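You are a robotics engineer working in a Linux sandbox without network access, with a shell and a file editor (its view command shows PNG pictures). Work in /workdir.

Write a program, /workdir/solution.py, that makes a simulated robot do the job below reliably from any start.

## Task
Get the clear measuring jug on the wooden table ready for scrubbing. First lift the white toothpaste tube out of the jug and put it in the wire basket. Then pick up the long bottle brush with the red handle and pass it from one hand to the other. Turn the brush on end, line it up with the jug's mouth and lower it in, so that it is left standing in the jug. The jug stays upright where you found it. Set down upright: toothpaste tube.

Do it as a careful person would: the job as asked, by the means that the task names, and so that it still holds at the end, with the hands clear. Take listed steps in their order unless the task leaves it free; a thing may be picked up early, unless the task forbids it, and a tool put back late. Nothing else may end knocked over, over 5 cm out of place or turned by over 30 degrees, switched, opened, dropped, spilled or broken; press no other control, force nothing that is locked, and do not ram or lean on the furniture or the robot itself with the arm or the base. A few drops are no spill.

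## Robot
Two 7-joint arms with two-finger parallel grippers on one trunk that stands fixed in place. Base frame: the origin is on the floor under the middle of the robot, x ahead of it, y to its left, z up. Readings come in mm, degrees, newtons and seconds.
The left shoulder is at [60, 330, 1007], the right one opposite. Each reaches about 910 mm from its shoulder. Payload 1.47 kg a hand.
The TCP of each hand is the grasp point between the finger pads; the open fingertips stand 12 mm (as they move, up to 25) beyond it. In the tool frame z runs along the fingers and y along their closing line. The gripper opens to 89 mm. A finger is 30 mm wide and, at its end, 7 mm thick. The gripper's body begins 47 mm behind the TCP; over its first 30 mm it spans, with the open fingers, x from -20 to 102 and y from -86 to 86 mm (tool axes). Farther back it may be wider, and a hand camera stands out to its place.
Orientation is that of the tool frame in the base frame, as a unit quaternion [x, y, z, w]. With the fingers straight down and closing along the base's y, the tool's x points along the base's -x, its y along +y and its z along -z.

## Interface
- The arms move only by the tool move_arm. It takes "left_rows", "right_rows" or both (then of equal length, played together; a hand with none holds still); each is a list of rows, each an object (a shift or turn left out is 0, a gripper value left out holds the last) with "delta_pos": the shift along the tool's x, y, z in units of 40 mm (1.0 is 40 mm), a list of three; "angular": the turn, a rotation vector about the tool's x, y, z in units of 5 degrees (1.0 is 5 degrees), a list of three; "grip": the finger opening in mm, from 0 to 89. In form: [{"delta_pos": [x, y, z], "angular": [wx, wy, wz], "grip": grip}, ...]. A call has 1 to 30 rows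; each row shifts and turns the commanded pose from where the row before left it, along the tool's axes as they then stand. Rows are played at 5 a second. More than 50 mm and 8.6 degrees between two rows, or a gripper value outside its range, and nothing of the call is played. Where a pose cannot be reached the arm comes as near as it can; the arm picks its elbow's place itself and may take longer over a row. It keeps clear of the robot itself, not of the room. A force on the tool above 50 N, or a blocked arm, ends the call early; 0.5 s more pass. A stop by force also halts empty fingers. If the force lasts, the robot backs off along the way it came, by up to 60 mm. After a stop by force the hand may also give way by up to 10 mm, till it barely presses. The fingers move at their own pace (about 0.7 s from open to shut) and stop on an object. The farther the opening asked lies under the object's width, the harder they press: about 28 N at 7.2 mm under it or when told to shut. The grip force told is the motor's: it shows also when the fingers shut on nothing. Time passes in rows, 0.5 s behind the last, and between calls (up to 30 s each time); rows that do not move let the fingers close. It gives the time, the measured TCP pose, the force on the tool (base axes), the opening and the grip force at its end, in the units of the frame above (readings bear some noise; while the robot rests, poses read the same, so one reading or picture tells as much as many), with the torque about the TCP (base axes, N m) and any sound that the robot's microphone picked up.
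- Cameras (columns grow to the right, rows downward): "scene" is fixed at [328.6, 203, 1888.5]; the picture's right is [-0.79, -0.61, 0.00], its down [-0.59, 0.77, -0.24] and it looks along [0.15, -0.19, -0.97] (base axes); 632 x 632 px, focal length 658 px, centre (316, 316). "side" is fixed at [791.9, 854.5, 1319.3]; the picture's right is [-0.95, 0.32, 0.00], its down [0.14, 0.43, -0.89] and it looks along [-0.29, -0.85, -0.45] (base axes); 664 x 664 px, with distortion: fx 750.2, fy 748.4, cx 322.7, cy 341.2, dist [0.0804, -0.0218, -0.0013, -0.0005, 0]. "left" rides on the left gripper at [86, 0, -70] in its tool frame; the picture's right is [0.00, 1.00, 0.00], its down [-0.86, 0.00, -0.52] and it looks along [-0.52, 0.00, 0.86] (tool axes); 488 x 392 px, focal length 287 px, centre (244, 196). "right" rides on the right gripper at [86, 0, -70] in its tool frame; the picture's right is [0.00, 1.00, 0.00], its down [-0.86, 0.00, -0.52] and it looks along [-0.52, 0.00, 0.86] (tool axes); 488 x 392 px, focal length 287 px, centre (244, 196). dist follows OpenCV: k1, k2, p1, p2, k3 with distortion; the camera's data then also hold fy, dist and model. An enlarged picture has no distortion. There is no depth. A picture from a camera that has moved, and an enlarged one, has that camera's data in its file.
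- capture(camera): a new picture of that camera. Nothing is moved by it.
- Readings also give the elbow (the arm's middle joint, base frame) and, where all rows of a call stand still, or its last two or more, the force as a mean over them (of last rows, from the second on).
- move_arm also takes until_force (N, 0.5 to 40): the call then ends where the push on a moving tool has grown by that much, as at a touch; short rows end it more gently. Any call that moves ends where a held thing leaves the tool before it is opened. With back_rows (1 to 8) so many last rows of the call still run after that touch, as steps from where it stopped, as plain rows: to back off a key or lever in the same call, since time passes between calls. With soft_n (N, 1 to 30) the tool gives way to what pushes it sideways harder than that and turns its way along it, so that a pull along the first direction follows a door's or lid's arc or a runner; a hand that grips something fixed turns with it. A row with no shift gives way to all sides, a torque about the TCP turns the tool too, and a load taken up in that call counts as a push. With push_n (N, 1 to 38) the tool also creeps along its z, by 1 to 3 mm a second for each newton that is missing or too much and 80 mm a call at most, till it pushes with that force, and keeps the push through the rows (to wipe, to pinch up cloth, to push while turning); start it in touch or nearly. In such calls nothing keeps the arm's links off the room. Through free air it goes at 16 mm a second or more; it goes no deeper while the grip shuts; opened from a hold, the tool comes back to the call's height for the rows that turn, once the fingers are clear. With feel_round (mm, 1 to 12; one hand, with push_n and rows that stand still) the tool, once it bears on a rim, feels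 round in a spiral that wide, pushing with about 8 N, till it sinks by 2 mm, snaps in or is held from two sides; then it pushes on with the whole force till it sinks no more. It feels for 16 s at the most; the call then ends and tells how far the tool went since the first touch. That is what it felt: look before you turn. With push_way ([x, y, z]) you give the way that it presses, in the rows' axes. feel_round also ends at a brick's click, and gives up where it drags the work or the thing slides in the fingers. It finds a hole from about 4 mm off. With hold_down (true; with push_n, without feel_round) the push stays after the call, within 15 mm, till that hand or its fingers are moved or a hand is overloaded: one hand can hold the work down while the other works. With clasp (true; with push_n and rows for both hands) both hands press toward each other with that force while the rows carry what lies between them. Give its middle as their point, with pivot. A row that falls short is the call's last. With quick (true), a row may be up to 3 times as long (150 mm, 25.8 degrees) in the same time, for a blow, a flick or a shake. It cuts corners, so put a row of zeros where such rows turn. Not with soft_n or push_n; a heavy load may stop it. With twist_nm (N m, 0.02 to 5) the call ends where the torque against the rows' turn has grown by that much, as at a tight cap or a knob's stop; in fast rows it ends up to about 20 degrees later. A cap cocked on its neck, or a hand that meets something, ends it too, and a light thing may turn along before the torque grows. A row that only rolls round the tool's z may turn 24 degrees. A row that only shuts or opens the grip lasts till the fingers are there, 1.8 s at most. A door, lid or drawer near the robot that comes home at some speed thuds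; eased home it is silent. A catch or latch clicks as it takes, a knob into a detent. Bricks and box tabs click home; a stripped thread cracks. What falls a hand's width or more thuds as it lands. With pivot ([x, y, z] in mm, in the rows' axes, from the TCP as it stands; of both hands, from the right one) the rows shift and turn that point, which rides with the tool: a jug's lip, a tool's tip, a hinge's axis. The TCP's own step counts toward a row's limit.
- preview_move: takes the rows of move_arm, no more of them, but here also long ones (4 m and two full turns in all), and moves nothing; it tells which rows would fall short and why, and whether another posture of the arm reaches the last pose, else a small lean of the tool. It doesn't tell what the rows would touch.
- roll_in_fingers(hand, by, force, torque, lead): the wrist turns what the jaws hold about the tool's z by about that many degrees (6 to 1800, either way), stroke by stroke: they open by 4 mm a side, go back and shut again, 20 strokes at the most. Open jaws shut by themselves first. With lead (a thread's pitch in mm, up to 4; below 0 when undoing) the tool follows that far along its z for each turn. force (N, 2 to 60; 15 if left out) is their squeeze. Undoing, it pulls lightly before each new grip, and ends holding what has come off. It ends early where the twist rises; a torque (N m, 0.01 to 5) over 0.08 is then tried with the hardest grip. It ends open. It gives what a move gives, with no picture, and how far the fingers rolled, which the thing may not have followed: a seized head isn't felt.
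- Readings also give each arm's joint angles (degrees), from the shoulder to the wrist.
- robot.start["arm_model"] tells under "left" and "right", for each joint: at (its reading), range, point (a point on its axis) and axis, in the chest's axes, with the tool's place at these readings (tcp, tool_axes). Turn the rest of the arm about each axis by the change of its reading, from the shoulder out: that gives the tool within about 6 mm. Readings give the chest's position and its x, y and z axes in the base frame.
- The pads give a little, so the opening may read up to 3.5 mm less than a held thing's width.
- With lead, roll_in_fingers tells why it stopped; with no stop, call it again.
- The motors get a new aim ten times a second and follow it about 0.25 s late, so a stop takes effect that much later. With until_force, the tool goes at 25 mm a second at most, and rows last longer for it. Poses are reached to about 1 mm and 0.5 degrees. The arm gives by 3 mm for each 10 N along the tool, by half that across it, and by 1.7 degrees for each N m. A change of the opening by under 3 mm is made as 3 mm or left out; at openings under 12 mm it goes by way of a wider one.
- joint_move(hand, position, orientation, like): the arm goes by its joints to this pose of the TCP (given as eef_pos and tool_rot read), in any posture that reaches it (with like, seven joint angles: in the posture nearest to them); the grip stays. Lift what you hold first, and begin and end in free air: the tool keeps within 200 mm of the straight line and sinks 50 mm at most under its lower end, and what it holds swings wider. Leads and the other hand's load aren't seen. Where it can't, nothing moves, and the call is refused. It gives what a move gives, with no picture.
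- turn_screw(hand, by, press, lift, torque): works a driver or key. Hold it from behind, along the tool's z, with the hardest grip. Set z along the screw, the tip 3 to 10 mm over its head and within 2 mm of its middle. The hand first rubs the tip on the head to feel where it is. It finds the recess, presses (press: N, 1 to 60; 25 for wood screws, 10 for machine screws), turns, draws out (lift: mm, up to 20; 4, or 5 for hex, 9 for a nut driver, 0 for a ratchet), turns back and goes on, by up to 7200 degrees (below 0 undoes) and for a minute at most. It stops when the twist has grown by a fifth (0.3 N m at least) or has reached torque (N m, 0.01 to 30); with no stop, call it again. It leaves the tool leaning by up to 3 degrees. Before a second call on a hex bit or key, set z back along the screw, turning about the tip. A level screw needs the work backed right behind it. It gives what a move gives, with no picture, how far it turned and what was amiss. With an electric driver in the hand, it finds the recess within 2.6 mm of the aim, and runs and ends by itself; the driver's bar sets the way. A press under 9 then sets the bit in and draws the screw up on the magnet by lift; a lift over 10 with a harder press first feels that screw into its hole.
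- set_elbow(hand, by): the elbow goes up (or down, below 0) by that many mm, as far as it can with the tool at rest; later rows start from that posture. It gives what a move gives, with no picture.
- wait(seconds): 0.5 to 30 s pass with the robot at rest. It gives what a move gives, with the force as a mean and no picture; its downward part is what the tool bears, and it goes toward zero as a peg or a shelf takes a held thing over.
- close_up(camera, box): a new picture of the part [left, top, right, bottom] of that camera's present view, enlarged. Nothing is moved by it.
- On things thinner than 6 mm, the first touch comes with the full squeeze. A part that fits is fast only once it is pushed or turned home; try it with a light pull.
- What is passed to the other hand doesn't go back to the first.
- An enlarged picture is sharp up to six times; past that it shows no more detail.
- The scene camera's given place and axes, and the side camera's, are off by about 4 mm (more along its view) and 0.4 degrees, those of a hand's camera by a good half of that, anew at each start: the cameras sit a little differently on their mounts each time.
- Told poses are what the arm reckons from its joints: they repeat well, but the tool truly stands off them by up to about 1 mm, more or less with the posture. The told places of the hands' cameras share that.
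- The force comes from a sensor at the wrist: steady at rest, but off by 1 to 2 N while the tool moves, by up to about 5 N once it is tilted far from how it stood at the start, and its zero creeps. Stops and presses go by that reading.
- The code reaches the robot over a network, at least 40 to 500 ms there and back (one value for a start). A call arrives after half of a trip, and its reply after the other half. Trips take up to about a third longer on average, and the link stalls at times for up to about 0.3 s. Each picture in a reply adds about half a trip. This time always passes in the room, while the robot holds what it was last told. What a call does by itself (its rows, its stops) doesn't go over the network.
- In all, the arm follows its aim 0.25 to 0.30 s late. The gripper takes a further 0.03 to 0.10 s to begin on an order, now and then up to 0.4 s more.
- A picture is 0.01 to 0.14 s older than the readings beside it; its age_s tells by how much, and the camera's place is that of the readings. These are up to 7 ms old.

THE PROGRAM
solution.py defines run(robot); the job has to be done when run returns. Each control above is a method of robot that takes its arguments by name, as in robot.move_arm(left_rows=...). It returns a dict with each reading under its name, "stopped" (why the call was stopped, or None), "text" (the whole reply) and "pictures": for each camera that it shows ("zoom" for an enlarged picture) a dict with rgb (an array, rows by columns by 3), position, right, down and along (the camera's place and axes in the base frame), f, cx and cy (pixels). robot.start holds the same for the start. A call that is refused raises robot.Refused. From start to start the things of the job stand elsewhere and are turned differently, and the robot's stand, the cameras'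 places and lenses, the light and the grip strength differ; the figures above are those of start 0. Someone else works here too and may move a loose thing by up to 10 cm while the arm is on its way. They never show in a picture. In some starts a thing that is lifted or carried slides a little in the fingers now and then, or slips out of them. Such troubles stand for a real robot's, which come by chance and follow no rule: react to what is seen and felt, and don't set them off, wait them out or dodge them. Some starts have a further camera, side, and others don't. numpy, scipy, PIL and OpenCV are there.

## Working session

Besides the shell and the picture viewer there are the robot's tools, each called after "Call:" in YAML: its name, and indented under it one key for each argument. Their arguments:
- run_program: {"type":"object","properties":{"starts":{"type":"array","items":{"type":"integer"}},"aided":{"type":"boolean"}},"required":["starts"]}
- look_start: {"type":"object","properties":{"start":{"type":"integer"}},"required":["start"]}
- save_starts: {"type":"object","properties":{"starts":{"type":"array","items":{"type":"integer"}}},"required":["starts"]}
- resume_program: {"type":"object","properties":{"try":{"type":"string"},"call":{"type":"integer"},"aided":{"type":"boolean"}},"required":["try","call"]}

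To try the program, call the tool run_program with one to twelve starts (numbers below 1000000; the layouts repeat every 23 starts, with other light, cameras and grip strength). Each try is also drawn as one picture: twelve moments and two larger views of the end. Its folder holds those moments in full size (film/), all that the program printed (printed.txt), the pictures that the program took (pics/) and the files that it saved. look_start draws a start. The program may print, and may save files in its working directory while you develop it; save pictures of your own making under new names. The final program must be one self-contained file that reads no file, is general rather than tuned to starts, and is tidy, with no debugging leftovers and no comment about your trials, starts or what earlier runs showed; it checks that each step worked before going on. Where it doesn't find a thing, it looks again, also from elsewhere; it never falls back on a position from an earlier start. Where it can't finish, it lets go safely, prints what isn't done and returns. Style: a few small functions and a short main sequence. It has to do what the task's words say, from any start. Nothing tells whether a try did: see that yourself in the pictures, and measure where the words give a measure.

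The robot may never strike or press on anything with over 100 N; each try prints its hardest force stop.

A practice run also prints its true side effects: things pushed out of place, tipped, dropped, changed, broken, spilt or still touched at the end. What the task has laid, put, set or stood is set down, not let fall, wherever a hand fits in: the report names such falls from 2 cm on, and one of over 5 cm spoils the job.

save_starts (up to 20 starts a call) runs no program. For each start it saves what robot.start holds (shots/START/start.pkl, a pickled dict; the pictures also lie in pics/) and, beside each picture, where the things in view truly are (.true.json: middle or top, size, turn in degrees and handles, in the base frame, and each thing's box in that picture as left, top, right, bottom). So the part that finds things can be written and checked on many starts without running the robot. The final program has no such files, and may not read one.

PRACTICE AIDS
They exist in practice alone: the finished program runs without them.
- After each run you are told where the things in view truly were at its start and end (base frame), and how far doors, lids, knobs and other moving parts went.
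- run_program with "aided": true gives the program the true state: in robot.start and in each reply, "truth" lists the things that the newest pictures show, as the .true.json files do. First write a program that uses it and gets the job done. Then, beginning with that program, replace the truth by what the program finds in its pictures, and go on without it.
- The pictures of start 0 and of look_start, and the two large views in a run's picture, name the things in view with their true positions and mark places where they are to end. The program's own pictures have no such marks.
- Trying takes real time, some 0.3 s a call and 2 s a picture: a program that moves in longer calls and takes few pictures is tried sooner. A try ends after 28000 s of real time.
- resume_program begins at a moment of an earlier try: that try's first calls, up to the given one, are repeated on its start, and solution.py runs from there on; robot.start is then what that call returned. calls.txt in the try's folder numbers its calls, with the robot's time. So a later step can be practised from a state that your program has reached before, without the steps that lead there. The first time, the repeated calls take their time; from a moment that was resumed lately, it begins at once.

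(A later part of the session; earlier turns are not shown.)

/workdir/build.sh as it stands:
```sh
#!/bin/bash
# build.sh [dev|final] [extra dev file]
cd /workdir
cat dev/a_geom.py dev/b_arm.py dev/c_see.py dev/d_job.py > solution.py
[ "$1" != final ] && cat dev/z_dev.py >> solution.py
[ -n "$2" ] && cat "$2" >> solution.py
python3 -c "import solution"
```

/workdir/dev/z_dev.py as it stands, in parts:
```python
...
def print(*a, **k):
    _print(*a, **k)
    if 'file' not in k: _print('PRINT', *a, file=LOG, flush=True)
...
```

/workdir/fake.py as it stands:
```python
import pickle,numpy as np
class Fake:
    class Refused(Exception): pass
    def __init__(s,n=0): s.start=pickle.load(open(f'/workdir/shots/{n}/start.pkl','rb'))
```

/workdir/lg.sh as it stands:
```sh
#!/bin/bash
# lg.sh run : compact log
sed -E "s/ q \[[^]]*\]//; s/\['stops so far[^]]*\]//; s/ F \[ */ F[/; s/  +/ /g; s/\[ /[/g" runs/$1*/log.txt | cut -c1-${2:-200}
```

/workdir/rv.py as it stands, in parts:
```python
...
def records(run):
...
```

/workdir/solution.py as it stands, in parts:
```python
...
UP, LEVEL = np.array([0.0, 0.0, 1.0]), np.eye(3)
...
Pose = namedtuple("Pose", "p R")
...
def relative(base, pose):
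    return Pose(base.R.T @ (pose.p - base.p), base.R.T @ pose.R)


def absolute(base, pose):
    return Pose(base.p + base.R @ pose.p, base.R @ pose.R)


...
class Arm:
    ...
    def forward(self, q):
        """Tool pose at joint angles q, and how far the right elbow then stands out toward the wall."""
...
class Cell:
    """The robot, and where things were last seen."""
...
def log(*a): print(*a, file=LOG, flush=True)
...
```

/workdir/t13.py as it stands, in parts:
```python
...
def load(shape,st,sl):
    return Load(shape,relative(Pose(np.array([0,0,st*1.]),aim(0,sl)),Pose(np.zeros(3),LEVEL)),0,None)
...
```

Call:
run_program:
  starts: [8,5,13,1,15,11]
  aided: true

```text
start 8: the program ran to its end; ended at 209 s after 121 calls; force stops 0; side effects: none; picture: runs/045_start8/film.png
truly, at the start (base frame, mm): toothpaste tube middle [730.0, 2.0, 836.0], turned -90.0 degrees; basket top [506.0, -266.0, 755.0], turned 94.0 degrees; bottle brush middle [475.0, 255.0, 782.0], turned -100.0 degrees; measuring jug middle [730.0, -13.0, 822.0], turned -90.0 degrees; wire basket middle [506.0, -266.0, 825.0], turned 94.0 degrees
truly, at the end (base frame, mm): toothpaste tube middle [554.0, -260.0, 837.0], turned -81.0 degrees; basket top [513.0, -282.0, 755.0], turned 90.0 degrees; bottle brush middle [475.0, 256.0, 782.0], turned -100.0 degrees; measuring jug middle [734.0, -24.0, 822.0], turned -80.0 degrees; wire basket middle [513.0, -282.0, 825.0], turned 90.0 degrees; navy bottle lid middle [994.0, -224.0, 922.0], turned to -0.0 degrees (shut 0.0, open 150.0); wet wipe middle [878.0, -186.0, 759.0], its own corners [[890.0, -167.0, 756.0], [925.0, -145.0, 753.0], [830.0, -233.0, 772.0], [838.0, -245.0, 750.0]], 27% lying open
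truly, parts that move: navy bottle lid turns from 0 (shut) to 150 (open) degrees: -0 at the start, -0 to -0 on the way, -0 at the end; navy bottle lid turns from 0 (shut) to 150 (open) degrees: -0 at the start, -0 to -0 on the way, -0 at the end; cream bottle lid turns from 0 (shut) to 150 (open) degrees: -0 at the start, -0 to -0 on the way, -0 at the end; yellow bottle lid turns from 0 (shut) to 150 (open) degrees: -0 at the start, -0 to -0 on the way, -0 at the end; navy bottle lid turns from 0 (shut) to 150 (open) degrees: -0 at the start, -0 to -0 on the way, -0 at the end
LAID [699. 185. 780.] 120
move_tube: test lay
Done.

start 5: the program ran to its end; ended at 964 s after 605 calls; force stops 0; side effects: jug was pushed out of place; picture: runs/045_start5/film.png
truly, at the start (base frame, mm): toothpaste tube middle [780.0, 96.0, 836.0], turned -90.0 degrees; basket top [595.0, -286.0, 755.0], turned 64.0 degrees; bottle brush middle [608.0, 226.0, 782.0], turned 174.0 degrees; measuring jug middle [780.0, 81.0, 822.0], turned -90.0 degrees; wire basket middle [595.0, -286.0, 825.0], turned 64.0 degrees
truly, at the end (base frame, mm): toothpaste tube middle [814.0, 110.0, 836.0], turned -73.0 degrees; basket top [595.0, -286.0, 755.0], turned 64.0 degrees; bottle brush middle [608.0, 226.0, 782.0], turned 174.0 degrees; measuring jug middle [845.0, 108.0, 822.0], turned -69.0 degrees; wire basket middle [595.0, -286.0, 825.0], turned 64.0 degrees
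truly, parts that move: navy bottle lid turns from 0 (shut) to 150 (open) degrees: -0 at the start, -0 to -0 on the way, -0 at the end; navy bottle lid turns from 0 (shut) to 150 (open) degrees: -0 at the start, -0 to -0 on the way, -0 at the end; cream bottle lid turns from 0 (shut) to 150 (open) degrees: -0 at the start, -0 to -0 on the way, -0 at the end; yellow bottle lid turns from 0 (shut) to 150 (open) degrees: -0 at the start, -0 to -0 on the way, -0 at the end; navy bottle lid turns from 0 (shut) to 150 (open) degrees: -0 at the start, -0 to -0 on the way, -0 at the end
ed pose now lies on the row's line, as far along as the tool got
move_tube: stopped in row 10 (left hand): the force on the tool changed by as much as was asked; the commanded pose now lies on the row's line, as far along as the tool got
move_tube: stopped in row 10 (left hand): the force on the tool changed by as much as was asked; the commanded pose now lies on the row's line, as far along as the tool got
move_tube: stopped in row 10 (left hand): the force on the tool changed by as much as was asked; the commanded pose now lies on the row's line, as far along as the tool got
move_tube: stopped in row 8 (left hand): the force on the tool changed by as much as was asked; the commanded pose now lies on the row's line, as far along as the tool got
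move_tube: stopped in row 8 (left hand): the force on the tool changed by as much as was asked; the commanded pose now lies on the row's line, as far along as the tool got
move_tube: stopped in row 9 (left hand): the force on the tool changed by as much as was asked; the commanded pose now lies on the row's line, as far along as the tool got
move_tube: stopped in row 9 (left hand): the force on the tool changed by as much as was asked; the commanded pose now lies on the row's line, as far along as the tool got
move_tube: the left hand fell short of [785.  97. 904.]
move_tube: stopped in row 8 (left hand): the force on the tool changed by as much as was asked; the commanded pose now lies on the row's line, as far along as the tool got
move_tube: stopped in row 8 (left hand): the force on the tool changed by as much as was asked; the commanded pose now lies on the row's line, as far along as the tool got
move_tube: stopped in row 10 (left hand): the force on the tool changed by as much as was asked; the commanded pose now lies on the row's line, as far along as the tool got
move_tube: stopped in row 9 (left hand): the force on the tool changed by as much as was asked; the commanded pose now lies on the row's line, as far along as the tool got
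move_tube: the left hand fell short of [768.  92. 933.]
move_tube: stopped in row 8 (left hand): the force on the tool changed by as much as was asked; the commanded pose now lies on the row's line, as far along as the tool got
move_tube: stopped in row 8 (left hand): the force on the tool changed by as much as was asked; the commanded pose now lies on the row's line, as far along as the tool got
Not done: the tube is not standing in the basket, and the brush is not in the jug.

start 13: the program ran to its end; ended at 154 s after 83 calls; force stops 0; side effects: none; picture: runs/045_start13/film.png
truly, at the start (base frame, mm): toothpaste tube middle [730.0, 185.0, 836.0], turned -90.0 degrees; basket top [535.0, -164.0, 755.0], turned -126.0 degrees; bottle brush middle [592.0, 326.0, 782.0], turned -177.0 degrees; measuring jug middle [730.0, 170.0, 822.0], turned -90.0 degrees
truly, at the end (base frame, mm): toothpaste tube middle [548.0, -172.0, 837.0], turned -69.0 degrees; basket top [535.0, -164.0, 755.0], turned -126.0 degrees; bottle brush middle [592.0, 326.0, 782.0], turned -177.0 degrees; measuring jug middle [730.0, 170.0, 822.0], turned -90.0 degrees; wire basket middle [535.0, -164.0, 825.0], turned -126.0 degrees; wet wipe middle [879.0, -86.0, 759.0], its own corners [[890.0, -67.0, 756.0], [925.0, -44.0, 753.0], [830.0, -133.0, 772.0], [838.0, -145.0, 750.0]], 27% lying open
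truly, parts that move: navy bottle lid turns from 0 (shut) to 150 (open) degrees: -0 at the start, -0 to -0 on the way, -0 at the end; navy bottle lid turns from 0 (shut) to 150 (open) degrees: -0 at the start, -0 to -0 on the way, -0 at the end; yellow bottle lid turns from 0 (shut) to 150 (open) degrees: -0 at the start, -0 to -0 on the way, -0 at the end; cream bottle lid turns from 0 (shut) to 150 (open) degrees: -0 at the start, -0 to -0 on the way, -0 at the end; navy bottle lid turns from 0 (shut) to 150 (open) degrees: -0 at the start, -0 to -0 on the way, -0 at the end
move_tube: no test place
Done.

start 1: the program ran to its end; ended at 280 s after 174 calls; force stops 0; side effects: jug tipped; jug was pushed out of place; picture: runs/045_start1/film.png
truly, at the start (base frame, mm): toothpaste tube middle [680.0, -5.0, 836.0], turned -90.0 degrees; basket top [566.0, -420.0, 755.0], turned 103.0 degrees; bottle brush middle [609.0, 288.0, 782.0], turned -175.0 degrees; measuring jug middle [680.0, -20.0, 822.0], turned -90.0 degrees
truly, at the end (base frame, mm): toothpaste tube middle [585.0, -367.0, 837.0], turned -95.0 degrees; basket top [566.0, -420.0, 755.0], turned 103.0 degrees; bottle brush middle [609.0, 288.0, 782.0], turned -175.0 degrees; measuring jug middle [575.0, 81.0, 798.0], turned -143.0 degrees; wire basket middle [566.0, -420.0, 825.0], turned 103.0 degrees; navy bottle lid middle [944.0, -231.0, 922.0], turned to -0.0 degrees (shut 0.0, open 150.0); fresh wet wipe middle [882.0, -433.0, 775.0], its own corners [[812.0, -483.0, 766.0], [812.0, -483.0, 767.0], [967.0, -451.0, 776.0], [967.0, -451.0, 776.0]], 54% lying open; wet wipes pack middle [876.0, -429.0, 768.0]; wipe pile middle [885.0, -431.0, 762.0], turned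 -80.0 degrees; wet wipe middle [828.0, -186.0, 759.0], its own corners [[840.0, -167.0, 756.0], [875.0, -145.0, 753.0], [780.0, -233.0, 772.0], [788.0, -245.0, 750.0]], 27% lying open; navy bottle middle [945.0, -231.0, 834.0], turned -86.0 degrees
truly, parts that move: navy bottle lid turns from 0 (shut) to 150 (open) degrees: -0 at the start, -0 to -0 on the way, -0 at the end; navy bottle lid turns from 0 (shut) to 150 (open) degrees: -0 at the start, -0 to -0 on the way, -0 at the end; cream bottle lid turns from 0 (shut) to 150 (open) degrees: -0 at the start, -0 to -0 on the way, -0 at the end; yellow bottle lid turns from 0 (shut) to 150 (open) degrees: -0 at the start, -0 to -0 on the way, -0 at the end; navy bottle lid turns from 0 (shut) to 150 (open) degrees: -0 at the start, -0 to -0 on the way, -0 at the end
move_tube: the left hand fell short of [608. 132. 830.]
Done.

start 15: the program ran to its end; ended at 386 s after 244 calls; force stops 0; side effects: none; picture: runs/045_start15/film.png
truly, at the start (base frame, mm): toothpaste tube middle [730.0, 58.0, 836.0], turned -90.0 degrees; basket top [551.0, -227.0, 755.0], turned -1.0 degrees; bottle brush middle [683.0, 281.0, 782.0], turned -10.0 degrees; measuring jug middle [730.0, 43.0, 822.0], turned -90.0 degrees; wire basket middle [551.0, -227.0, 825.0], turned -1.0 degrees
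truly, at the end (base frame, mm): toothpaste tube middle [559.0, -233.0, 837.0], turned 102.0 degrees; basket top [551.0, -228.0, 755.0], turned -2.0 degrees; bottle brush middle [683.0, 281.0, 782.0], turned -10.0 degrees; measuring jug middle [730.0, 43.0, 822.0], turned -90.0 degrees; wire basket middle [551.0, -228.0, 825.0], turned -2.0 degrees; navy bottle lid middle [995.0, -167.0, 922.0], turned to -0.0 degrees (shut 0.0, open 150.0); wet wipe middle [879.0, -136.0, 759.0], its own corners [[890.0, -117.0, 756.0], [925.0, -94.0, 753.0], [830.0, -183.0, 772.0], [838.0, -195.0, 750.0]], 27% lying open
truly, parts that move: navy bottle lid turns from 0 (shut) to 150 (open) degrees: -0 at the start, -0 to -0 on the way, -0 at the end; navy bottle lid turns from 0 (shut) to 150 (open) degrees: -0 at the start, -0 to -0 on the way, -0 at the end; cream bottle lid turns from 0 (shut) to 150 (open) degrees: -0 at the start, -0 to -0 on the way, -0 at the end; yellow bottle lid turns from 0 (shut) to 150 (open) degrees: -0 at the start, -0 to -0 on the way, -0 at the end; navy bottle lid turns from 0 (shut) to 150 (open) degrees: -0 at the start, -0 to -0 on the way, -0 at the end
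LAID [652. 396. 780.] 154
move_tube: test lay
Done.

start 11: the program ran to its end; ended at 690 s after 398 calls; force stops 0; side effects: none; picture: runs/045_start11/film.png
truly, at the start (base frame, mm): toothpaste tube middle [730.0, 9.0, 836.0], turned -90.0 degrees; basket top [583.0, -437.0, 755.0], turned 157.0 degrees; bottle brush middle [524.0, 228.0, 782.0], turned 48.0 degrees; measuring jug middle [730.0, -6.0, 822.0], turned -90.0 degrees
truly, at the end (base frame, mm): toothpaste tube middle [681.0, 377.0, 832.0], turned 22.0 degrees; basket top [583.0, -437.0, 755.0], turned 157.0 degrees; bottle brush middle [524.0, 228.0, 782.0], turned 48.0 degrees; measuring jug middle [730.0, -6.0, 822.0], turned -90.0 degrees; wire basket middle [583.0, -437.0, 825.0], turned 157.0 degrees
truly, parts that move: navy bottle lid turns from 0 (shut) to 150 (open) degrees: -0 at the start, -0 to -0 on the way, -0 at the end; navy bottle lid turns from 0 (shut) to 150 (open) degrees: -0 at the start, -0 to -0 on the way, -0 at the end; cream bottle lid turns from 0 (shut) to 150 (open) degrees: -0 at the start, -0 to -0 on the way, -0 at the end; yellow bottle lid turns from 0 (shut) to 150 (open) degrees: -0 at the start, -0 to -0 on the way, -0 at the end; navy bottle lid turns from 0 (shut) to 150 (open) degrees: -0 at the start, -0 to -0 on the way, -0 at the end
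move_tube: the toothpaste tube slipped out of the left hand
move_tube: the right hand finds no room to take or put the thing as it is
move_tube: the right hand finds no room to take or put the thing as it is
move_tube: the right hand finds no room to take or put the thing as it is
move_tube: the right hand finds no room to take or put the thing as it is
move_tube: the right hand finds no room to take or put the thing as it is
move_tube: the right hand finds no room to take or put the thing as it is
move_tube: the right hand finds no room to take or put the thing as it is
move_tube: the right hand finds no room to take or put the thing as it is
move_tube: the right hand finds no room to take or put the thing as it is
move_tube: the right hand finds no room to take or put the thing as it is
move_tube: the right hand finds no room to take or put the thing as it is
move_tube: the right hand finds no room to take or put the thing as it is
move_tube: the right hand finds no room to take or put the thing as it is
move_tube: the right hand finds no room to take or put the thing as it is
move_tube: the right hand finds no room to take or put the thing as it is
move_tube: the right hand finds no room to take or put the thing as it is
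move_tube: the right hand finds no room to take or put the thing as it is
move_tube: the right hand finds no room to take or put the thing as it is
move_tube: the right hand finds no room to take or put the thing as it is
Not done: the tube is not standing in the basket, and the brush is not in the jug.
```

```bash
cd /workdir && cat l2.sh; for s in 1; do echo "=== $s"; sed -E "s/ F \[[^]]*\]//; s/  +/ /g; s/\[ /[/g" runs/045_start$s/log.txt | cut -c1-210 | sed -n 1,48p; done; echo === 5; sed -E "s/  +/ /g; s/\[ /[/g" runs/045_start5/log.txt | cut -c1-210 | sed -n 8,24p
```

```text
#!/bin/bash
./lg.sh $1 ${2:-140} | grep -vE "jug left|asket right|\[5(19|20|21) -2(49|50|51) 12|\[5(59|60|61) -(199|200|201) 11|^wait" | sed -E 's/stopped in row [0-9]+ \(right hand\): the force.*/TOUCH/; s/ out-?[0-9]+//; s/ F\[[^]]*\]//'
=== 1
join L t4 [480 260 1200] y-5 p48 op 88.8 0.1 q [7 -38 3 131 -2 46 6] out0 
SPOT#0 jug left t4 0.67/0.67 ok p [679 -6 750] tilt 0 (true 0) err [-1 -1 0] 0deg
SPOT#1 brush left t4 0.73/0.82 ok p [719 294 762] tilt 94 (true 100) err [-2 -1 -1] 5deg
join L t8 [430 470 1200] y-20 p50 op 88.8 0.0 q [-1 -39 -24 124 13 63 -46] out0 
join R t12 [520 -250 1250] y5 p62 op 88.8 0.0 q [8 -18 2 99 -2 71 6] out189 
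SPOT#2 asket right t12 0.55/0.56 ok p [570 -416 750] tilt 0 (true 0) err [4 4 0] 0deg
join R t18 [591 -52 1100] y27 p45 op 88.8 0.0 q [17 -5 10 121 2 18 -1] out138 
move R t19 [591 -53 1100] y27 p45 op 72.1 0.0 q [17 -5 10 121 2 18 -1] out113 
join L t22 [580 266 1140] y-70 p-5 op 88.8 0.1 q [86 -57 -82 123 51 45 -112] out0 
SPOT#3 tube left+right t22 0.74/0.43/0.74/0.85 ok p [679 -4 754] tilt 0 (true 0) err [-1 1 0] 1deg
join R t28 [560 -199 1150] y15 p45 op 72.1 0.0 q [8 -22 6 129 6 28 -5] out141 
CHOSE cost 25 room 2 [679. -4. 904.] z [81.9 1.7 -57.4] x [57.3 1.2 81.9] 0.3s
join L t32 [585 -6 970] y1 p35 op 88.8 0.0 q [110 45 -77 124 18 4 38] out0 
move L t34 [585 -6 970] y1 p35 op 72.1 0.1 q [110 45 -77 124 18 4 38] out0 
SPOT#4 tube left t34 0.85/0.86 ok p [677 -6 754] tilt 0 (true 0) err [-3 -1 0] 1deg
move L t35 [636 -8 933] y1 p35 op 72.1 0.1 q [94 48 -65 116 18 0 38] out0 
SPOT#5 tube left t35 0.69/0.71 ok p [677 -4 754] tilt 0 (true 0) err [-3 1 0] 1deg
move L t39 [677 -2 904] y1 p35 op 72.1 0.2 q [82 52 -57 108 18 -2 37] out0 
move L t41 [677 -2 904] y1 p35 op 55.6 17.6 q [83 52 -57 108 18 -2 37] out0 
move L t43 [678 -3 1091] y1 p35 op 55.6 17.8 q [91 38 -72 100 11 19 32] out0 
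join L t48 [608 132 1050] y31 p56 op 55.6 18.2 q [43 7 -15 104 -34 56 -104] out0 
move L t50 [613 131 852] y26 p59 op 55.6 18.0 q [36 22 -12 116 -42 29 -88] out0 
PRINT move_tube: the left hand fell short of [608. 132. 830.]
move R t53 [512 -213 1199] y15 p45 op 72.1 0.0 q [8 -32 5 128 6 38 -5] out149 
join R t54 [560 -200 1150] y15 p45 op 72.1 0.0 q [8 -22 6 129 6 28 -5] out147 
move L t56 [606 126 918] y31 p55 op 55.6 18.5 q [41 15 -14 115 -44 40 -89] out0 
join L t60 [677 -2 1092] y1 p35 op 55.6 17.8 q [54 18 -25 96 -49 28 71] out0 
move L t62 [678 -3 954] y1 p35 op 55.6 18.0 q [59 29 -33 102 -67 15 97] out0 
wait L t63 [677 -2 953] y1 p35 op 55.6 18.0 q [59 29 -33 102 -68 15 98] out0 
move L t68 [678 -2 889] y1 p35 op 55.6 17.5 q [61 38 -38 100 -76 10 113] out0 stopped in row 18 (left hand): the force on the tool changed by as much as was a 
wait L t69 [677 -3 890] y1 p35 op 55.6 18.2 q [61 38 -38 100 -76 10 113] out0 
move L t70 [678 -2 888] y1 p35 op 55.1 17.4 q [61 38 -38 100 -77 10 113] out0 stopped in row 3 (left hand): the force on the tool changed by as much as was as 
wait L t71 [678 -3 888] y1 p35 op 55.1 17.1 q [61 38 -38 100 -77 10 113] out0 
move L t72 [677 -2 886] y1 p35 op 55.1 17.3 q [61 39 -38 100 -77 10 114] out0 stopped in row 3 (left hand): the force on the tool changed by as much as was as 
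wait L t73 [677 -2 887] y1 p35 op 55.1 17.9 q [61 38 -38 100 -77 10 114] out0 
move L t74 [677 -2 886] y1 p35 op 55.1 17.4 q [61 39 -39 100 -77 10 114] out0 stopped in row 2 (left hand): the force on the tool changed by as much as was as 
wait L t75 [677 -3 886] y1 p35 op 55.1 17.4 q [61 39 -38 100 -77 10 114] out0 
move L t76 [677 -3 886] y1 p35 op 71.6 0.1 q [61 39 -38 100 -77 10 114] out0 
move L t78 [677 -3 1000] y1 p35 op 71.6 0.0 q [56 24 -29 101 -61 19 88] out0 
join L t82 [430 470 1200] y-20 p50 op 71.6 0.2 q [17 -46 -33 124 -2 62 -34] out0 
join L t84 [480 260 1200] y-5 p48 op 71.6 0.1 q [9 -38 2 131 -4 46 7] out0 
SPOT#6 jug left t84 0.25/0.32/0.37 NONE p [674 336 750] tilt 0 (true 86) err [136 289 0] 0deg
SPOT#7 jug scene t84 0.29/0.45/0.41 ok p [472 -343 750] tilt 0 (true 86) err [-66 -390 0] 0deg WRONG
SPOT#8 brush left t84 0.75/0.75/0.82 ok p [719 294 762] tilt 94 (true 100) err [-2 -1 -1] 5deg
join L t90 [430 471 1200] y-20 p50 op 71.6 0.1 q [0 -39 -24 124 13 63 -46] out0 
join R t93 [520 -249 1250] y5 p62 op 72.1 0.0 q [6 -18 4 99 -1 71 5] out140 
SPOT#9 asket right t93 0.54/0.54/0.57 ok p [569 -418 750] tilt 0 (true 0) err [3 2 0] 1deg
join R t99 [588 -50 1100] y28 p45 op 72.1 0.0 q [22 -5 6 121 1 19 -1] out137 
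=== 5
move R t20 [696 40 1100] y30 p45 F [0. 0.3 -0.1] op 72.0 0.0 q [28 22 3 87 -2 26 1] out52 
join L t23 [683 363 1139] y-70 p-5 F [0.7 0.2 -0.7] op 88.7 0.1 q [-48 33 28 87 80 89 -116] out0 
SPOT#3 tube left+right t23 0.75/0.43/0.75/0.84 ok p [779 99 754] tilt 0 (true 0) err [-1 3 0] 1deg
join R t30 [560 -200 1150] y15 p45 F [-0.1 0.7 0.2] op 72.0 0.1 q [8 -22 6 130 6 28 -5] out142 
CHOSE cost 25 room 2 [779. 99. 904.] z [81.9 2. -57.4] x [57.3 1.4 81.9] 0.3s
join L t34 [684 97 970] y1 p35 F [0.4 0.1 0.2] op 88.7 0.0 q [14 34 30 95 88 -43 -77] out0 
move L t35 [684 97 970] y1 p35 F [0. 0.1 0. ] op 72.0 0.1 q [14 34 30 95 88 -43 -77] out0 
SPOT#4 tube left t35 0.83/0.84 ok p [778 94 754] tilt 0 (true 0) err [-2 -2 0] 1deg
move L t37 [736 93 933] y1 p35 F [0.2 0.2 0.2] op 72.0 0.0 q [16 46 28 80 87 -41 -82] out0 
SPOT#5 tube left t37 0.65/0.67 ok p [778 94 754] tilt 0 (true 0) err [-2 -2 0] 1deg
move L t41 [778 94 904] y0 p35 F [0.5 0.2 0. ] op 72.0 0.0 q [17 56 27 65 90 -39 -91] out0 
move L t43 [778 94 904] y0 p35 F [-0.3 -0.2 0.1] op 55.3 16.6 q [17 56 27 66 89 -39 -90] out0 
move L t45 [779 95 1017] y0 p35 F [-0.2 0.1 -1.8] op 55.3 16.6 q [18 63 49 30 98 -55 -129] out0 ['left hand out of reach, approached as far as the arm can: row 7 (row 7: the arm is stretched; short by 19.0 mm a
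PRINT move_tube: the left hand fell short of [778. 94. 1092.]
move R t47 [512 -213 1199] y15 p45 F [-0.2 0.2 -0.2] op 72.0 0.0 q [9 -32 4 129 6 38 -5] out150 
join R t48 [560 -200 1149] y15 p45 F [-0.3 0.5 0. ] op 72.0 0.1 q [8 -22 5 129 6 28 -5] out148 
move L t49 [778 95 1019] y0 p35 F [-0.1 0.1 -1.5] op 55.3 17.6 q [17 64 51 30 96 -56 -129] out0 ['left hand out of reach, approached as far as the arm can: row 1 (row 1: the arm is stretched; short by 20.0 mm a
```

View /workdir/runs/045_start1/film.png

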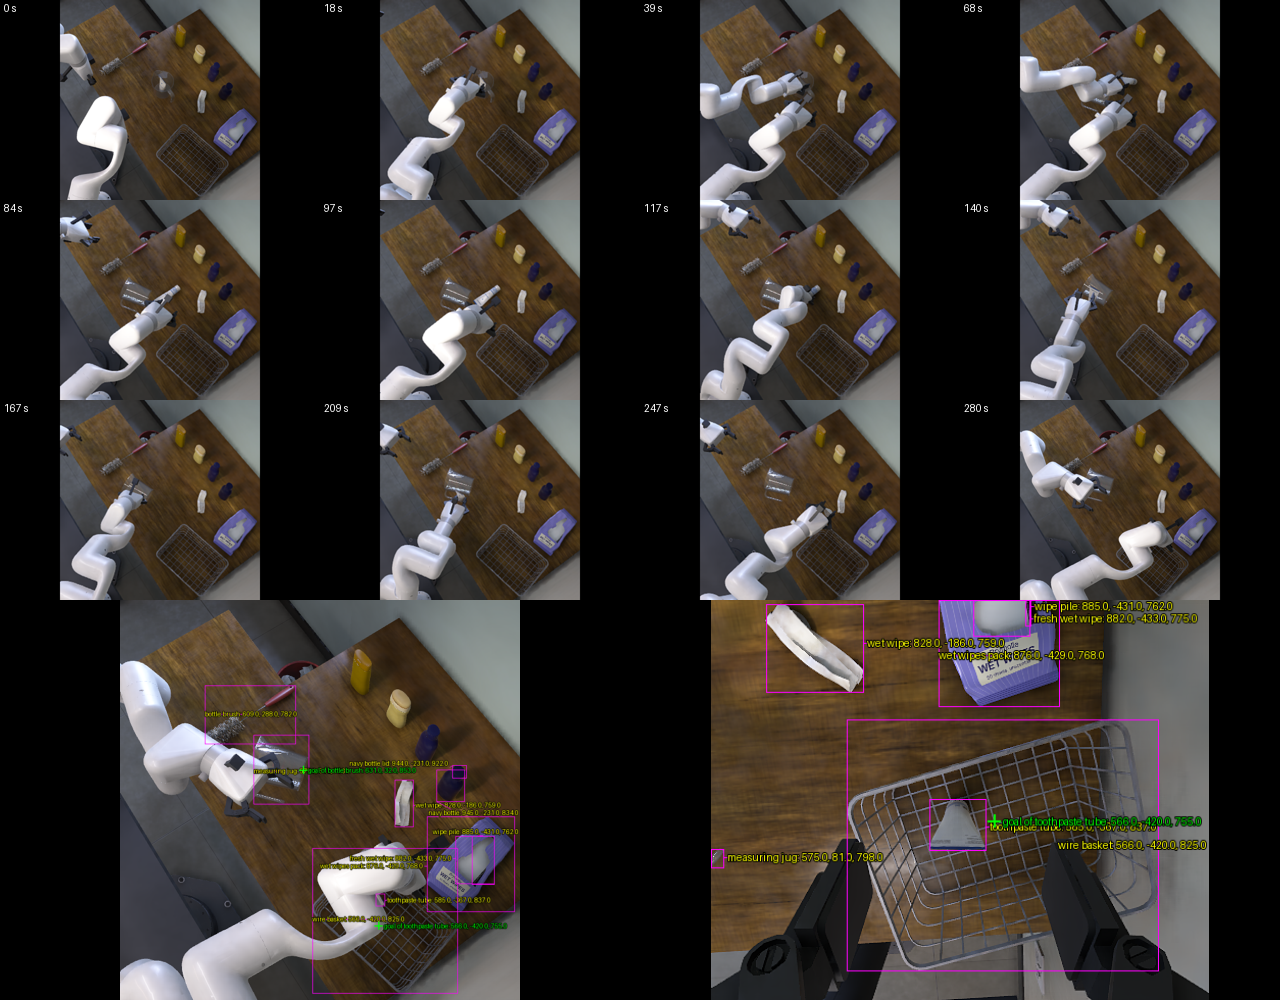

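```bash
cd /workdir && for s in 8 15; do echo "=== $s"; sed -E "s/ F \[[^]]*\]//; s/  +/ /g; s/\[ /[/g; s/stopped in row [0-9]+ \((left|right) hand\): the force.*/TOUCH/; s/ out-?[0-9]+//" runs/045_start$s/log.txt | awk '/LAID/{f=1} f' | grep -vE "jug left|brush left|asket right|^wait" | cut -c1-150 | sed -n 8,62p; done
```

```text
=== 8
join L t79 [430 470 1200] y-20 p50 op 71.5 0.1 q [-2 -38 -23 124 14 63 -47] 
join R t80 [519 -250 1250] y5 p62 op 72.0 0.1 q [5 -18 5 99 -1 71 5] 
join R t87 [640 -42 1100] y26 p45 op 72.0 0.1 q [18 5 9 110 -2 20 1] 
move L t88 [430 470 1200] y-20 p50 op 88.8 0.0 q [-2 -38 -23 124 14 63 -47] 
join L t91 [631 274 1140] y-70 p-5 op 88.8 0.0 q [97 -51 -92 111 55 52 -113] 
SPOT#9 tube left+right t91 0.36/0.57/0.57/0.57 NONE p [745 105 772] tilt 96 (true 96) err [1 -5 2] 0deg
join L t98 [430 470 1200] y-20 p50 op 88.8 0.0 q [3 -40 -26 124 11 62 -44] 
join R t99 [622 121 1100] y39 p45 op 72.0 0.0 q [36 19 3 92 -2 24 1] 
join L t103 [600 456 1140] y-70 p-5 op 88.8 0.0 q [88 -59 -98 95 39 73 -102] 
SPOT#10 tube left+right t103 0.40/0.97/0.99 ok p [743 107 772] tilt 96 (true 96) err [0 -3 2] 0deg
join R t108 [560 -199 1149] y15 p45 op 72.0 0.1 q [8 -22 6 129 6 28 -5] 
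CHOSE cost 24 room 99 [704. 176. 783.] z [23.7 -41.4 -87.9] x [-43.6 76.3 -47.7] 0.6s
join L t114 [653 264 970] y-60 p61 op 88.8 0.0 q [8 15 -11 104 36 53 98] 
move L t115 [653 264 970] y-60 p61 op 57.5 0.1 q [9 15 -11 104 36 53 98] 
SPOT#11 tube left t115 0.99/0.99 ok p [741 108 772] tilt 96 (true 96) err [-3 -3 2] 0deg
move L t118 [688 198 828] y-60 p61 op 57.5 0.0 q [11 33 -5 101 45 36 93] 
SPOT#12 tube left t118 0.70/0.70 ok p [739 112 772] tilt 96 (true 96) err [-6 1 2] 0deg
move L t121 [699 181 783] y-59 p62 op 57.5 0.2 q [12 40 -3 97 47 32 92] 
move L t123 [698 181 783] y-59 p62 op 46.1 28.1 q [12 40 -3 97 47 32 92] 
move L t126 [698 181 1023] y-59 p62 op 46.1 27.5 q [15 23 -11 86 31 59 113] 
move L t127 [698 181 1023] y-59 p62 op 46.1 27.8 q [15 22 -11 86 31 58 113] 
CHOSE cost 13 room 101 [523. 31. 829.] z [78. -50.4 -37. ] x [31. -20.1 92.9] 0.7s
REFUSED joint_move left [523.3 30.8 1016.7] it found no way there; nothing moved
join L t127 [698 181 1023] y-59 p62 op 46.1 27.8 q [15 22 -11 86 31 58 113] 
join L t130 [672 132 1017] y-21 p49 op 46.1 28.1 q [22 10 -4 116 10 14 61] 
REFUSED joint_move left [523.3 30.8 1016.7] it found no way there; nothing moved
join L t130 [672 132 1017] y-21 p49 op 46.1 28.1 q [22 10 -4 116 10 14 61] 
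join L t131 [616 76 1017] y-24 p35 op 46.1 27.9 q [33 5 -8 132 5 -12 31] 
join L t133 [523 31 1017] y-33 p22 op 46.1 27.9 q [38 1 -5 150 0 -39 0] 
move L t134 [524 31 878] y-33 p22 op 46.1 28.0 q [31 30 1 146 0 -64 -1] 
move L t139 [524 31 834] y-33 p22 op 46.1 27.8 q [31 40 1 142 0 -70 -1] TOUCH
move L t141 [524 30 834] y-33 p22 op 71.5 0.0 q [31 40 1 142 0 -70 -1] 
move L t144 [524 32 1000] y-33 p22 op 71.5 0.1 q [30 4 2 150 -1 -42 0] 
join L t148 [430 470 1200] y-20 p50 op 71.5 0.0 q [2 -39 -25 124 12 63 -45] 
join R t149 [461 -36 1100] y36 p45 op 72.0 0.0 q [21 -26 14 139 15 21 -11] 
move L t150 [430 470 1200] y-20 p50 op 88.8 0.0 q [2 -39 -25 124 12 63 -45] 
join L t152 [442 293 1141] y-70 p-5 op 88.8 0.0 q [54 -67 -67 146 44 49 -104] 
SPOT#13 tube left+right t152 0.81/0.42/0.81/0.85 ok p [539 20 754] tilt 0 (true 0) err [-1 2 4] 2deg
CHOSE cost 25 room 89 [539. 20. 904.] z [69.2 -43.8 -57.4] x [48.5 -30.7 81.9] 0.2s
join L t159 [430 470 1201] y-20 p50 op 88.8 0.1 q [-1 -39 -24 124 13 63 -47] 
join R t163 [458 71 970] y-33 p35 op 72.0 0.0 q [75 22 -12 100 -52 74 118] 
SPOT#14 tube right t163 0.92/0.95 ok p [539 20 754] tilt 0 (true 0) err [-1 2 4] 1deg
move R t165 [505 43 932] y-33 p35 op 72.0 0.1 q [70 25 -15 103 -56 66 120] 
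SPOT#15 tube right t165 0.81/0.81 ok p [541 20 754] tilt 0 (true 0) err [1 2 4] 1deg
move R t169 [542 20 904] y-33 p35 op 72.0 0.0 q [66 28 -16 103 -57 60 120] 
move R t170 [541 20 905] y-33 p35 op 55.6 16.2 q [67 28 -16 103 -57 60 120] 
move R t173 [542 19 1092] y-33 p35 op 55.6 16.4 q [67 17 -15 91 -53 76 101] 
SPOT#16 tube left t173 0.12/0.12 NONE p [542 18 907] tilt 23 (true 1) err [-27 18 -38] 24deg
CHOSE cost 20 room 26 [553. -263. 905.] z [81.2 11.1 -57.3] x [56.7 7.7 82. ] 0.3s
join R t178 [552 -263 1092] y8 p35 op 55.6 16.4 q [6 -25 2 149 5 2 -4] 
join L t181 [407 5 1140] y-70 p-5 op 88.8 0.1 q [38 -29 -10 150 123 51 -138] 
SPOT#17 asket left+right t181 0.24/0.41/0.42 ok p [515 -282 750] tilt 0 (true 0) err [2 0 0] 0deg
SPOT#18 tube left t181 0.80/0.81 ok p [558 -262 932] tilt 1 (true 2) err [1 -1 -5] 1deg
move R t192 [552 -263 972] y8 p35 op 55.6 16.6 q [13 -9 -4 158 2 -24 -2] 
move R t196 [552 -263 911] y8 p35 op 55.6 16.4 q [13 5 -5 158 -1 -38 1] TOUCH
=== 15
join L t83 [430 470 1200] y-20 p50 op 71.6 0.0 q [-2 -38 -23 124 14 63 -47] 
join R t85 [520 -250 1250] y5 p62 op 72.0 0.0 q [6 -18 4 99 -1 71 5] 
join R t92 [647 8 1100] y30 p45 op 72.0 0.1 q [26 10 4 103 -2 22 2] 
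move L t93 [430 470 1200] y-20 p50 op 88.4 0.1 q [-2 -38 -23 124 14 63 -47] 
join L t96 [635 332 1140] y-70 p-5 op 88.4 0.0 q [95 -52 -96 105 50 59 -110] 
SPOT#9 tube left+right t96 0.29/0.37/0.37/0.38 NONE p [922 -82 772] tilt 96 (true 96) err [210 -537 2] 0deg
join R t102 [723 -179 1100] y13 p45 op 72.0 0.0 q [15 11 -3 102 2 22 -2] 
join L t103 [720 119 1140] y-70 p-5 op 88.4 0.0 q [129 -58 -97 94 54 34 -113] 
SPOT#10 tube left+right t103 0.41/0.49/0.53/0.47 NONE p [822 -196 772] tilt 96 (true 96) err [215 -525 2] 0deg
join R t110 [602 -218 1100] y11 p70 op 72.0 0.0 q [15 -1 -3 103 0 58 0] 
join L t113 [454 44 1139] y-70 p-5 op 88.8 0.1 q [54 -27 -34 145 112 50 -138] 
SPOT#11 tube left+right t113 0.37/0.47/0.50/0.51 NONE p [697 -162 772] tilt 96 (true 96) err [41 -634 2] 0deg
join R t120 [604 -263 1100] y7 p45 op 72.0 0.2 q [7 -14 0 131 1 18 0] 
join L t121 [604 21 1140] y-70 p-5 op 88.4 0.0 q [14 7 -1 117 114 66 -130] 
SPOT#12 tube left+right t121 0.39/0.47/0.52/0.51 NONE p [833 -193 743] tilt 96 (true 96) err [231 -527 -26] 0deg
join L t129 [429 470 1200] y-20 p50 op 88.8 0.0 q [-19 -35 -13 123 25 66 -56] 
join R t132 [568 -56 1099] y28 p70 op 72.0 0.1 q [17 4 12 98 -1 59 1] 
join L t134 [425 194 1140] y-70 p-5 op 88.4 0.1 q [52 -56 -53 154 72 45 -119] 
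SPOT#13 tube left+right t134 0.37/0.47/0.48/0.48 NONE p [601 -147 772] tilt 96 (true 96) err [-143 -541 2] 0deg
join R t140 [558 -132 1100] y22 p70 op 72.0 0.1 q [14 -5 8 107 1 58 -1] 
join L t141 [412 121 1140] y-70 p-5 op 88.4 0.1 q [59 -53 -44 156 91 36 -130] 
SPOT#14 tube left+right t141 0.37/0.42/0.46/0.47 NONE p [447 -221 772] tilt 96 (true 96) err [-133 -621 2] 0deg
join L t148 [430 470 1200] y-20 p50 op 88.8 0.0 q [-8 -37 -20 123 18 64 -50] 
join R t151 [651 35 1100] y32 p45 op 72.0 0.0 q [28 14 4 99 -2 23 1] 
join L t153 [637 360 1140] y-70 p-5 op 88.4 0.0 q [-44 23 18 98 84 96 -120] 
SPOT#15 tube left+right t153 0.29/0.30/0.37/0.40 NONE p [752 -71 752] tilt 27 (true 96) err [75 -427 65] 0deg
join R t159 [645 -76 1100] y23 p45 op 72.0 0.1 q [23 3 1 113 0 19 0] 
join L t160 [637 239 1140] y-70 p-5 op 88.8 0.1 q [-30 14 17 109 94 86 -123] 
SPOT#16 tube left+right t160 0.41/0.48/0.50/0.46 NONE p [814 -190 772] tilt 96 (true 96) err [215 -527 2] 0deg
join R t167 [566 -210 1100] y13 p45 op 72.0 0.1 q [9 -20 5 136 4 19 -3] 
join L t168 [564 84 1140] y-70 p-5 op 88.8 0.1 q [-7 -2 11 128 109 74 -129] 
SPOT#17 tube left+right t168 0.39/0.50/0.51/0.44 NONE p [592 -220 772] tilt 96 (true 96) err [11 -618 2] 0deg
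join R t174 [582 -244 1100] y9 p45 op 72.0 0.2 q [6 -18 3 134 3 19 -2] 
join L t175 [582 43 1140] y-70 p-5 op 88.4 0.0 q [-4 2 14 122 112 68 -130] 
SPOT#18 tube left+right t175 0.42/0.45/0.52/0.50 NONE p [833 -197 750] tilt 103 (true 96) err [227 -529 -30] 0deg
join R t182 [633 -323 1101] y1 p70 op 72.0 0.0 q [1 2 0 99 0 58 0] 
join L t185 [483 -50 1140] y-70 p-5 op 88.4 0.0 q [51 -10 -21 133 127 52 -141] 
SPOT#19 tube left+right t185 0.36/0.41/0.44/0.42 NONE p [501 -245 772] tilt 96 (true 96) err [-79 -643 2] 0deg
join R t190 [640 -246 1100] y8 p70 op 72.0 0.1 q [5 5 4 95 0 59 0] 
join L t191 [491 19 1140] y-70 p-5 op 88.8 0.0 q [45 -15 -25 138 116 58 -136] 
SPOT#20 tube left+right t191 0.41/0.44/0.47/0.48 NONE p [650 -178 782] tilt 91 (true 96) err [-95 -568 19] 0deg
join L t199 [430 471 1200] y-20 p50 op 88.4 0.0 q [-14 -36 -16 123 22 66 -54] 
join R t201 [560 232 1100] y48 p45 op 72.0 0.1 q [46 26 3 82 -2 28 2] 
join L t204 [527 580 1140] y-70 p-5 op 88.4 0.2 q [81 -66 -98 82 30 90 -94] 
SPOT#21 tube left+right t204 0.32/0.77/0.77/0.78 ok p [739 354 772] tilt 96 (true 96) err [4 1 2] 0deg
join R t211 [560 -200 1150] y15 p45 op 72.0 0.0 q [8 -22 5 129 6 28 -4] 
CHOSE cost 24 room 236 [667. 390. 783.] z [42.5 -21.6 -87.9] x [-78.3 39.8 -47.7] 0.2s
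join L t216 [577 436 970] y-26 p61 op 88.4 0.0 q [6 -1 -23 126 31 38 114] 
move L t218 [577 436 970] y-27 p61 op 57.6 0.0 q [6 -1 -23 126 31 38 114] 
SPOT#22 tube left t218 0.90/0.90 ok p [732 354 772] tilt 96 (true 96) err [-3 2 2] 0deg
move L t220 [640 402 827] y-28 p62 op 57.6 0.0 q [0 23 -10 118 54 25 97] 
SPOT#23 tube left t220 0.71/0.71 ok p [734 354 772] tilt 96 (true 96) err [-1 2 2] 0deg
move L t224 [664 391 782] y-27 p62 op 57.6 0.0 q [0 32 -6 112 59 21 94] 
move L t225 [664 391 783] y-27 p62 op 45.2 28.0 q [0 32 -6 112 59 21 94] 
move L t228 [663 388 1021] y-27 p62 op 45.2 28.3 q [8 9 -20 106 28 46 126] 
```

```bash
cd /workdir && python3 - <<'EOF'
import pickle,numpy as np
R=pickle.load(open('runs/045_start8/records.pkl','rb'))
last=None
for i,r in enumerate(R):
    T=r['truth']; row=[(k[-6:],tuple(T[k].get('centre',T[k].get('top'))[:2]),T[k].get('yaw')) for k in ('measuring jug','basket') if k in T]
    if row!=last: print(i,'%.0f'%r['t'],r['shape'],r['cameras'],row)
    last=row
EOF
sed -E "s/  +/ /g; s/\[ /[/g; s/stopped in row [0-9]+ \((left|right) hand\): the force.*/TOUCH/; s/ out-?[0-9]+//" runs/045_start8/log.txt | cut -c1-170 | sed -n 11,36p; cat runs/045_start8/log.txt | grep -E "SPOT#(6|7|8) "
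```

```text
0 4 jug ['left'] [('ng jug', (730.0, -13.0), -90.0), ('basket', (506.0, -266.0), 94.0)]
6 74 jug ['left'] [('ng jug', (734.0, -24.0), -80.0), ('basket', (506.0, -266.0), 94.0)]
17 181 basket ['left', 'right'] [('ng jug', (734.0, -24.0), -80.0), ('basket', (513.0, -282.0), 90.0)]
join R t30 [560 -200 1150] y15 p45 F [0.1 -0.2 0.3] op 72.0 0.1 q [10 -22 4 129 5 28 -4] 
CHOSE cost 25 room 3 [730. 1. 904.] z [81.9 2. -57.4] x [57.3 1.4 81.9] 0.3s
join L t34 [636 -2 970] y2 p35 F [0.2 0.2 0.8] op 88.8 0.1 q [97 45 -70 115 14 4 38] 
move L t35 [636 -2 970] y2 p35 F [0.2 0.1 0.5] op 72.0 0.1 q [97 45 -70 116 14 4 38] 
SPOT#4 tube left t35 0.86/0.87 ok p [729 3 754] tilt 0 (true 0) err [-1 1 0] 1deg
move L t37 [687 3 932] y1 p35 F [-0.1 0.2 0.2] op 72.0 0.1 q [81 48 -58 107 14 0 37] 
SPOT#5 tube left t37 0.70/0.70 ok p [729 3 754] tilt 0 (true 0) err [-1 1 0] 1deg
move L t40 [730 3 905] y0 p35 F [0.3 0.1 0. ] op 72.0 0.0 q [71 54 -51 98 14 -1 36] 
move L t42 [729 3 905] y0 p35 F [-0.2 0.1 2. ] op 55.2 16.7 q [71 54 -51 98 14 -1 36] 
move L t45 [730 4 1092] y0 p35 F [0.1 0.1 -1.2] op 55.2 17.2 q [75 38 -59 89 8 20 31] 
join L t49 [668 238 1050] y-60 p55 F [0.4 -0.5 -1.4] op 55.2 17.0 q [3 13 -4 96 37 58 103] 
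move L t51 [670 237 829] y-60 p55 F [-0.5 -0.1 0.2] op 55.2 16.7 q [1 29 2 108 55 35 79] 
wait L t52 [670 237 829] y-60 p55 F [-0.1 -0.6 -0.8] op 55.2 16.4 q [1 29 1 108 55 36 79] 
move L t56 [670 238 777] y-60 p55 F [-0.3 -0.2 0.4] op 55.2 16.7 q [-1 36 4 106 60 32 72] TOUCH
wait L t57 [670 238 777] y-60 p55 F [0. -0.3 0.2] op 55.2 16.7 q [0 36 4 106 60 32 72] 
move L t58 [670 238 777] y-60 p55 F [0.2 -0.4 -0.4] op 71.5 0.0 q [0 36 4 106 60 32 72] 
move L t62 [669 237 1001] y-60 p55 F [0.1 -0.4 -0.1] op 71.5 0.0 q [3 15 -4 101 40 52 98] 
join L t66 [430 470 1200] y-20 p50 F [0.1 -0.4 0. ] op 72.0 0.2 q [0 -39 -24 124 13 62 -46] 
PRINT LAID [699. 185. 780.] 120
PRINT move_tube: test lay
move R t68 [512 -213 1200] y15 p45 F [-0.3 -0.6 0.1] op 72.0 0.1 q [10 -32 4 128 5 39 -4] 
join R t69 [560 -200 1150] y15 p45 F [-0.2 -0.4 0.4] op 72.0 0.0 q [10 -22 4 129 5 28 -4] 
move L t70 [388 486 1253] y-20 p50 F [0.4 0.4 0. ] op 71.5 0.1 q [-1 -41 -26 115 11 74 -46] 
join L t72 [430 470 1200] y-20 p50 F [0. -0.2 0.2] op 71.5 0.2 q [-5 -38 -22 124 16 63 -49] 
join L t74 [480 260 1200] y-5 p48 F [-0.4 0.2 -0.2] op 71.5 0.1 q [4 -39 5 131 1 46 4] 
SPOT#6 jug left t74 0.69/0.69/0.73 ok p [732 -9 750] tilt 0 (true 0) err [0 0 0] 0deg
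SPOT#6 jug left t74 0.69/0.69/0.73 ok p [732  -9 750] tilt 0 (true 0) err [0 0 0] 0deg
SPOT#7 brush left t74 0.83/0.82/0.88 ok p [496 366 762] tilt 94 (true 100) err [-1  1 -1] 5deg
SPOT#8 asket right t80 0.72/0.73/0.80 ok p [ 507 -267  750] tilt 0 (true 0) err [ 1 -1  0] 0deg
```

```bash
cd /workdir && cat > t_dip.py <<'EOF'
import re,glob,sys
from solution import *
from fake import Fake
cell=Cell(Fake(8)); A=cell.right
np.set_printoptions(precision=0,suppress=True,linewidth=200)
out=[]
for f in sorted(glob.glob('runs/0[34]*/log.txt')):
    prev=None
    for l in open(f):
        m=re.match(r'(move|join|wait) R t(\d+) \[([^]]*)\].* op ([\d.]+) ([\d.]+) q \[([^]]*)\]',l)
        if not m: continue
        q=np.array(m[6].split(),float); p=np.array(m[3].split(),float); op=float(m[4])
        if m[1]=='join' and prev is not None and 53<op<58 and float(m[5])>10 and 53<prev[2]<58:
            P0=A.forward(prev[0])[0]; held=relative(P0,Pose(P0.p-150*UP,LEVEL))
            feet=np.array([absolute(A.forward(w)[0],held).p for w in np.linspace(prev[0],q,30)])
            out.append((feet[:,2].min()-min(feet[0,2],feet[-1,2]),feet[:,2].min(),f[5:-8],m[2],prev[1],p))
        prev=q,p,op
out.sort(key=lambda r:r[1])
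print(len(out)); 
for r in out[:14]: print('dip %.0f min %.0f'%r[:2],*r[2:])
print(np.percentile([r[0] for r in out],[5,25,50,75,95]))
EOF
./build.sh final; python3 t_dip.py
```

```text
90
dip -41 min 895 033_start123 51 [ 731.    6. 1092.] [ 559. -260. 1089.]
dip -34 min 899 045_start8 178 [ 542.   19. 1092.] [ 552. -263. 1092.]
dip -32 min 901 031_start123 49 [ 731.    6. 1092.] [ 551. -261. 1088.]
dip -35 min 904 038_start123 50 [ 731.    4. 1093.] [ 564. -275. 1089.]
dip -32 min 908 033_start16 44 [ 731.   33. 1093.] [ 603. -349. 1095.]
dip -28 min 909 037_start201 39 [ 777.  -10. 1092.] [ 650. -405. 1090.]
dip -33 min 910 032_start123 48 [ 730.    6. 1091.] [ 547. -261. 1097.]
dip -33 min 911 031_start126 47 [ 730.   10. 1091.] [ 591. -440. 1094.]
dip -31 min 912 031_start131 42 [ 730.   28. 1091.] [ 614. -350. 1095.]
dip -34 min 914 038_start16 46 [ 728.   34. 1094.] [ 612. -348. 1103.]
dip -20 min 915 038_start15 42 [ 729.   62. 1092.] [ 560. -230. 1093.]
dip -20 min 916 032_start109 39 [ 782.   -7. 1091.] [ 657. -400. 1088.]
dip -12 min 919 037_start10 41 [ 727.   78. 1092.] [ 546. -211. 1084.]
dip -16 min 919 031_start125 41 [ 727.   75. 1092.] [ 544. -217. 1089.]
[-33.  -4.   0.   0.   0.]
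```

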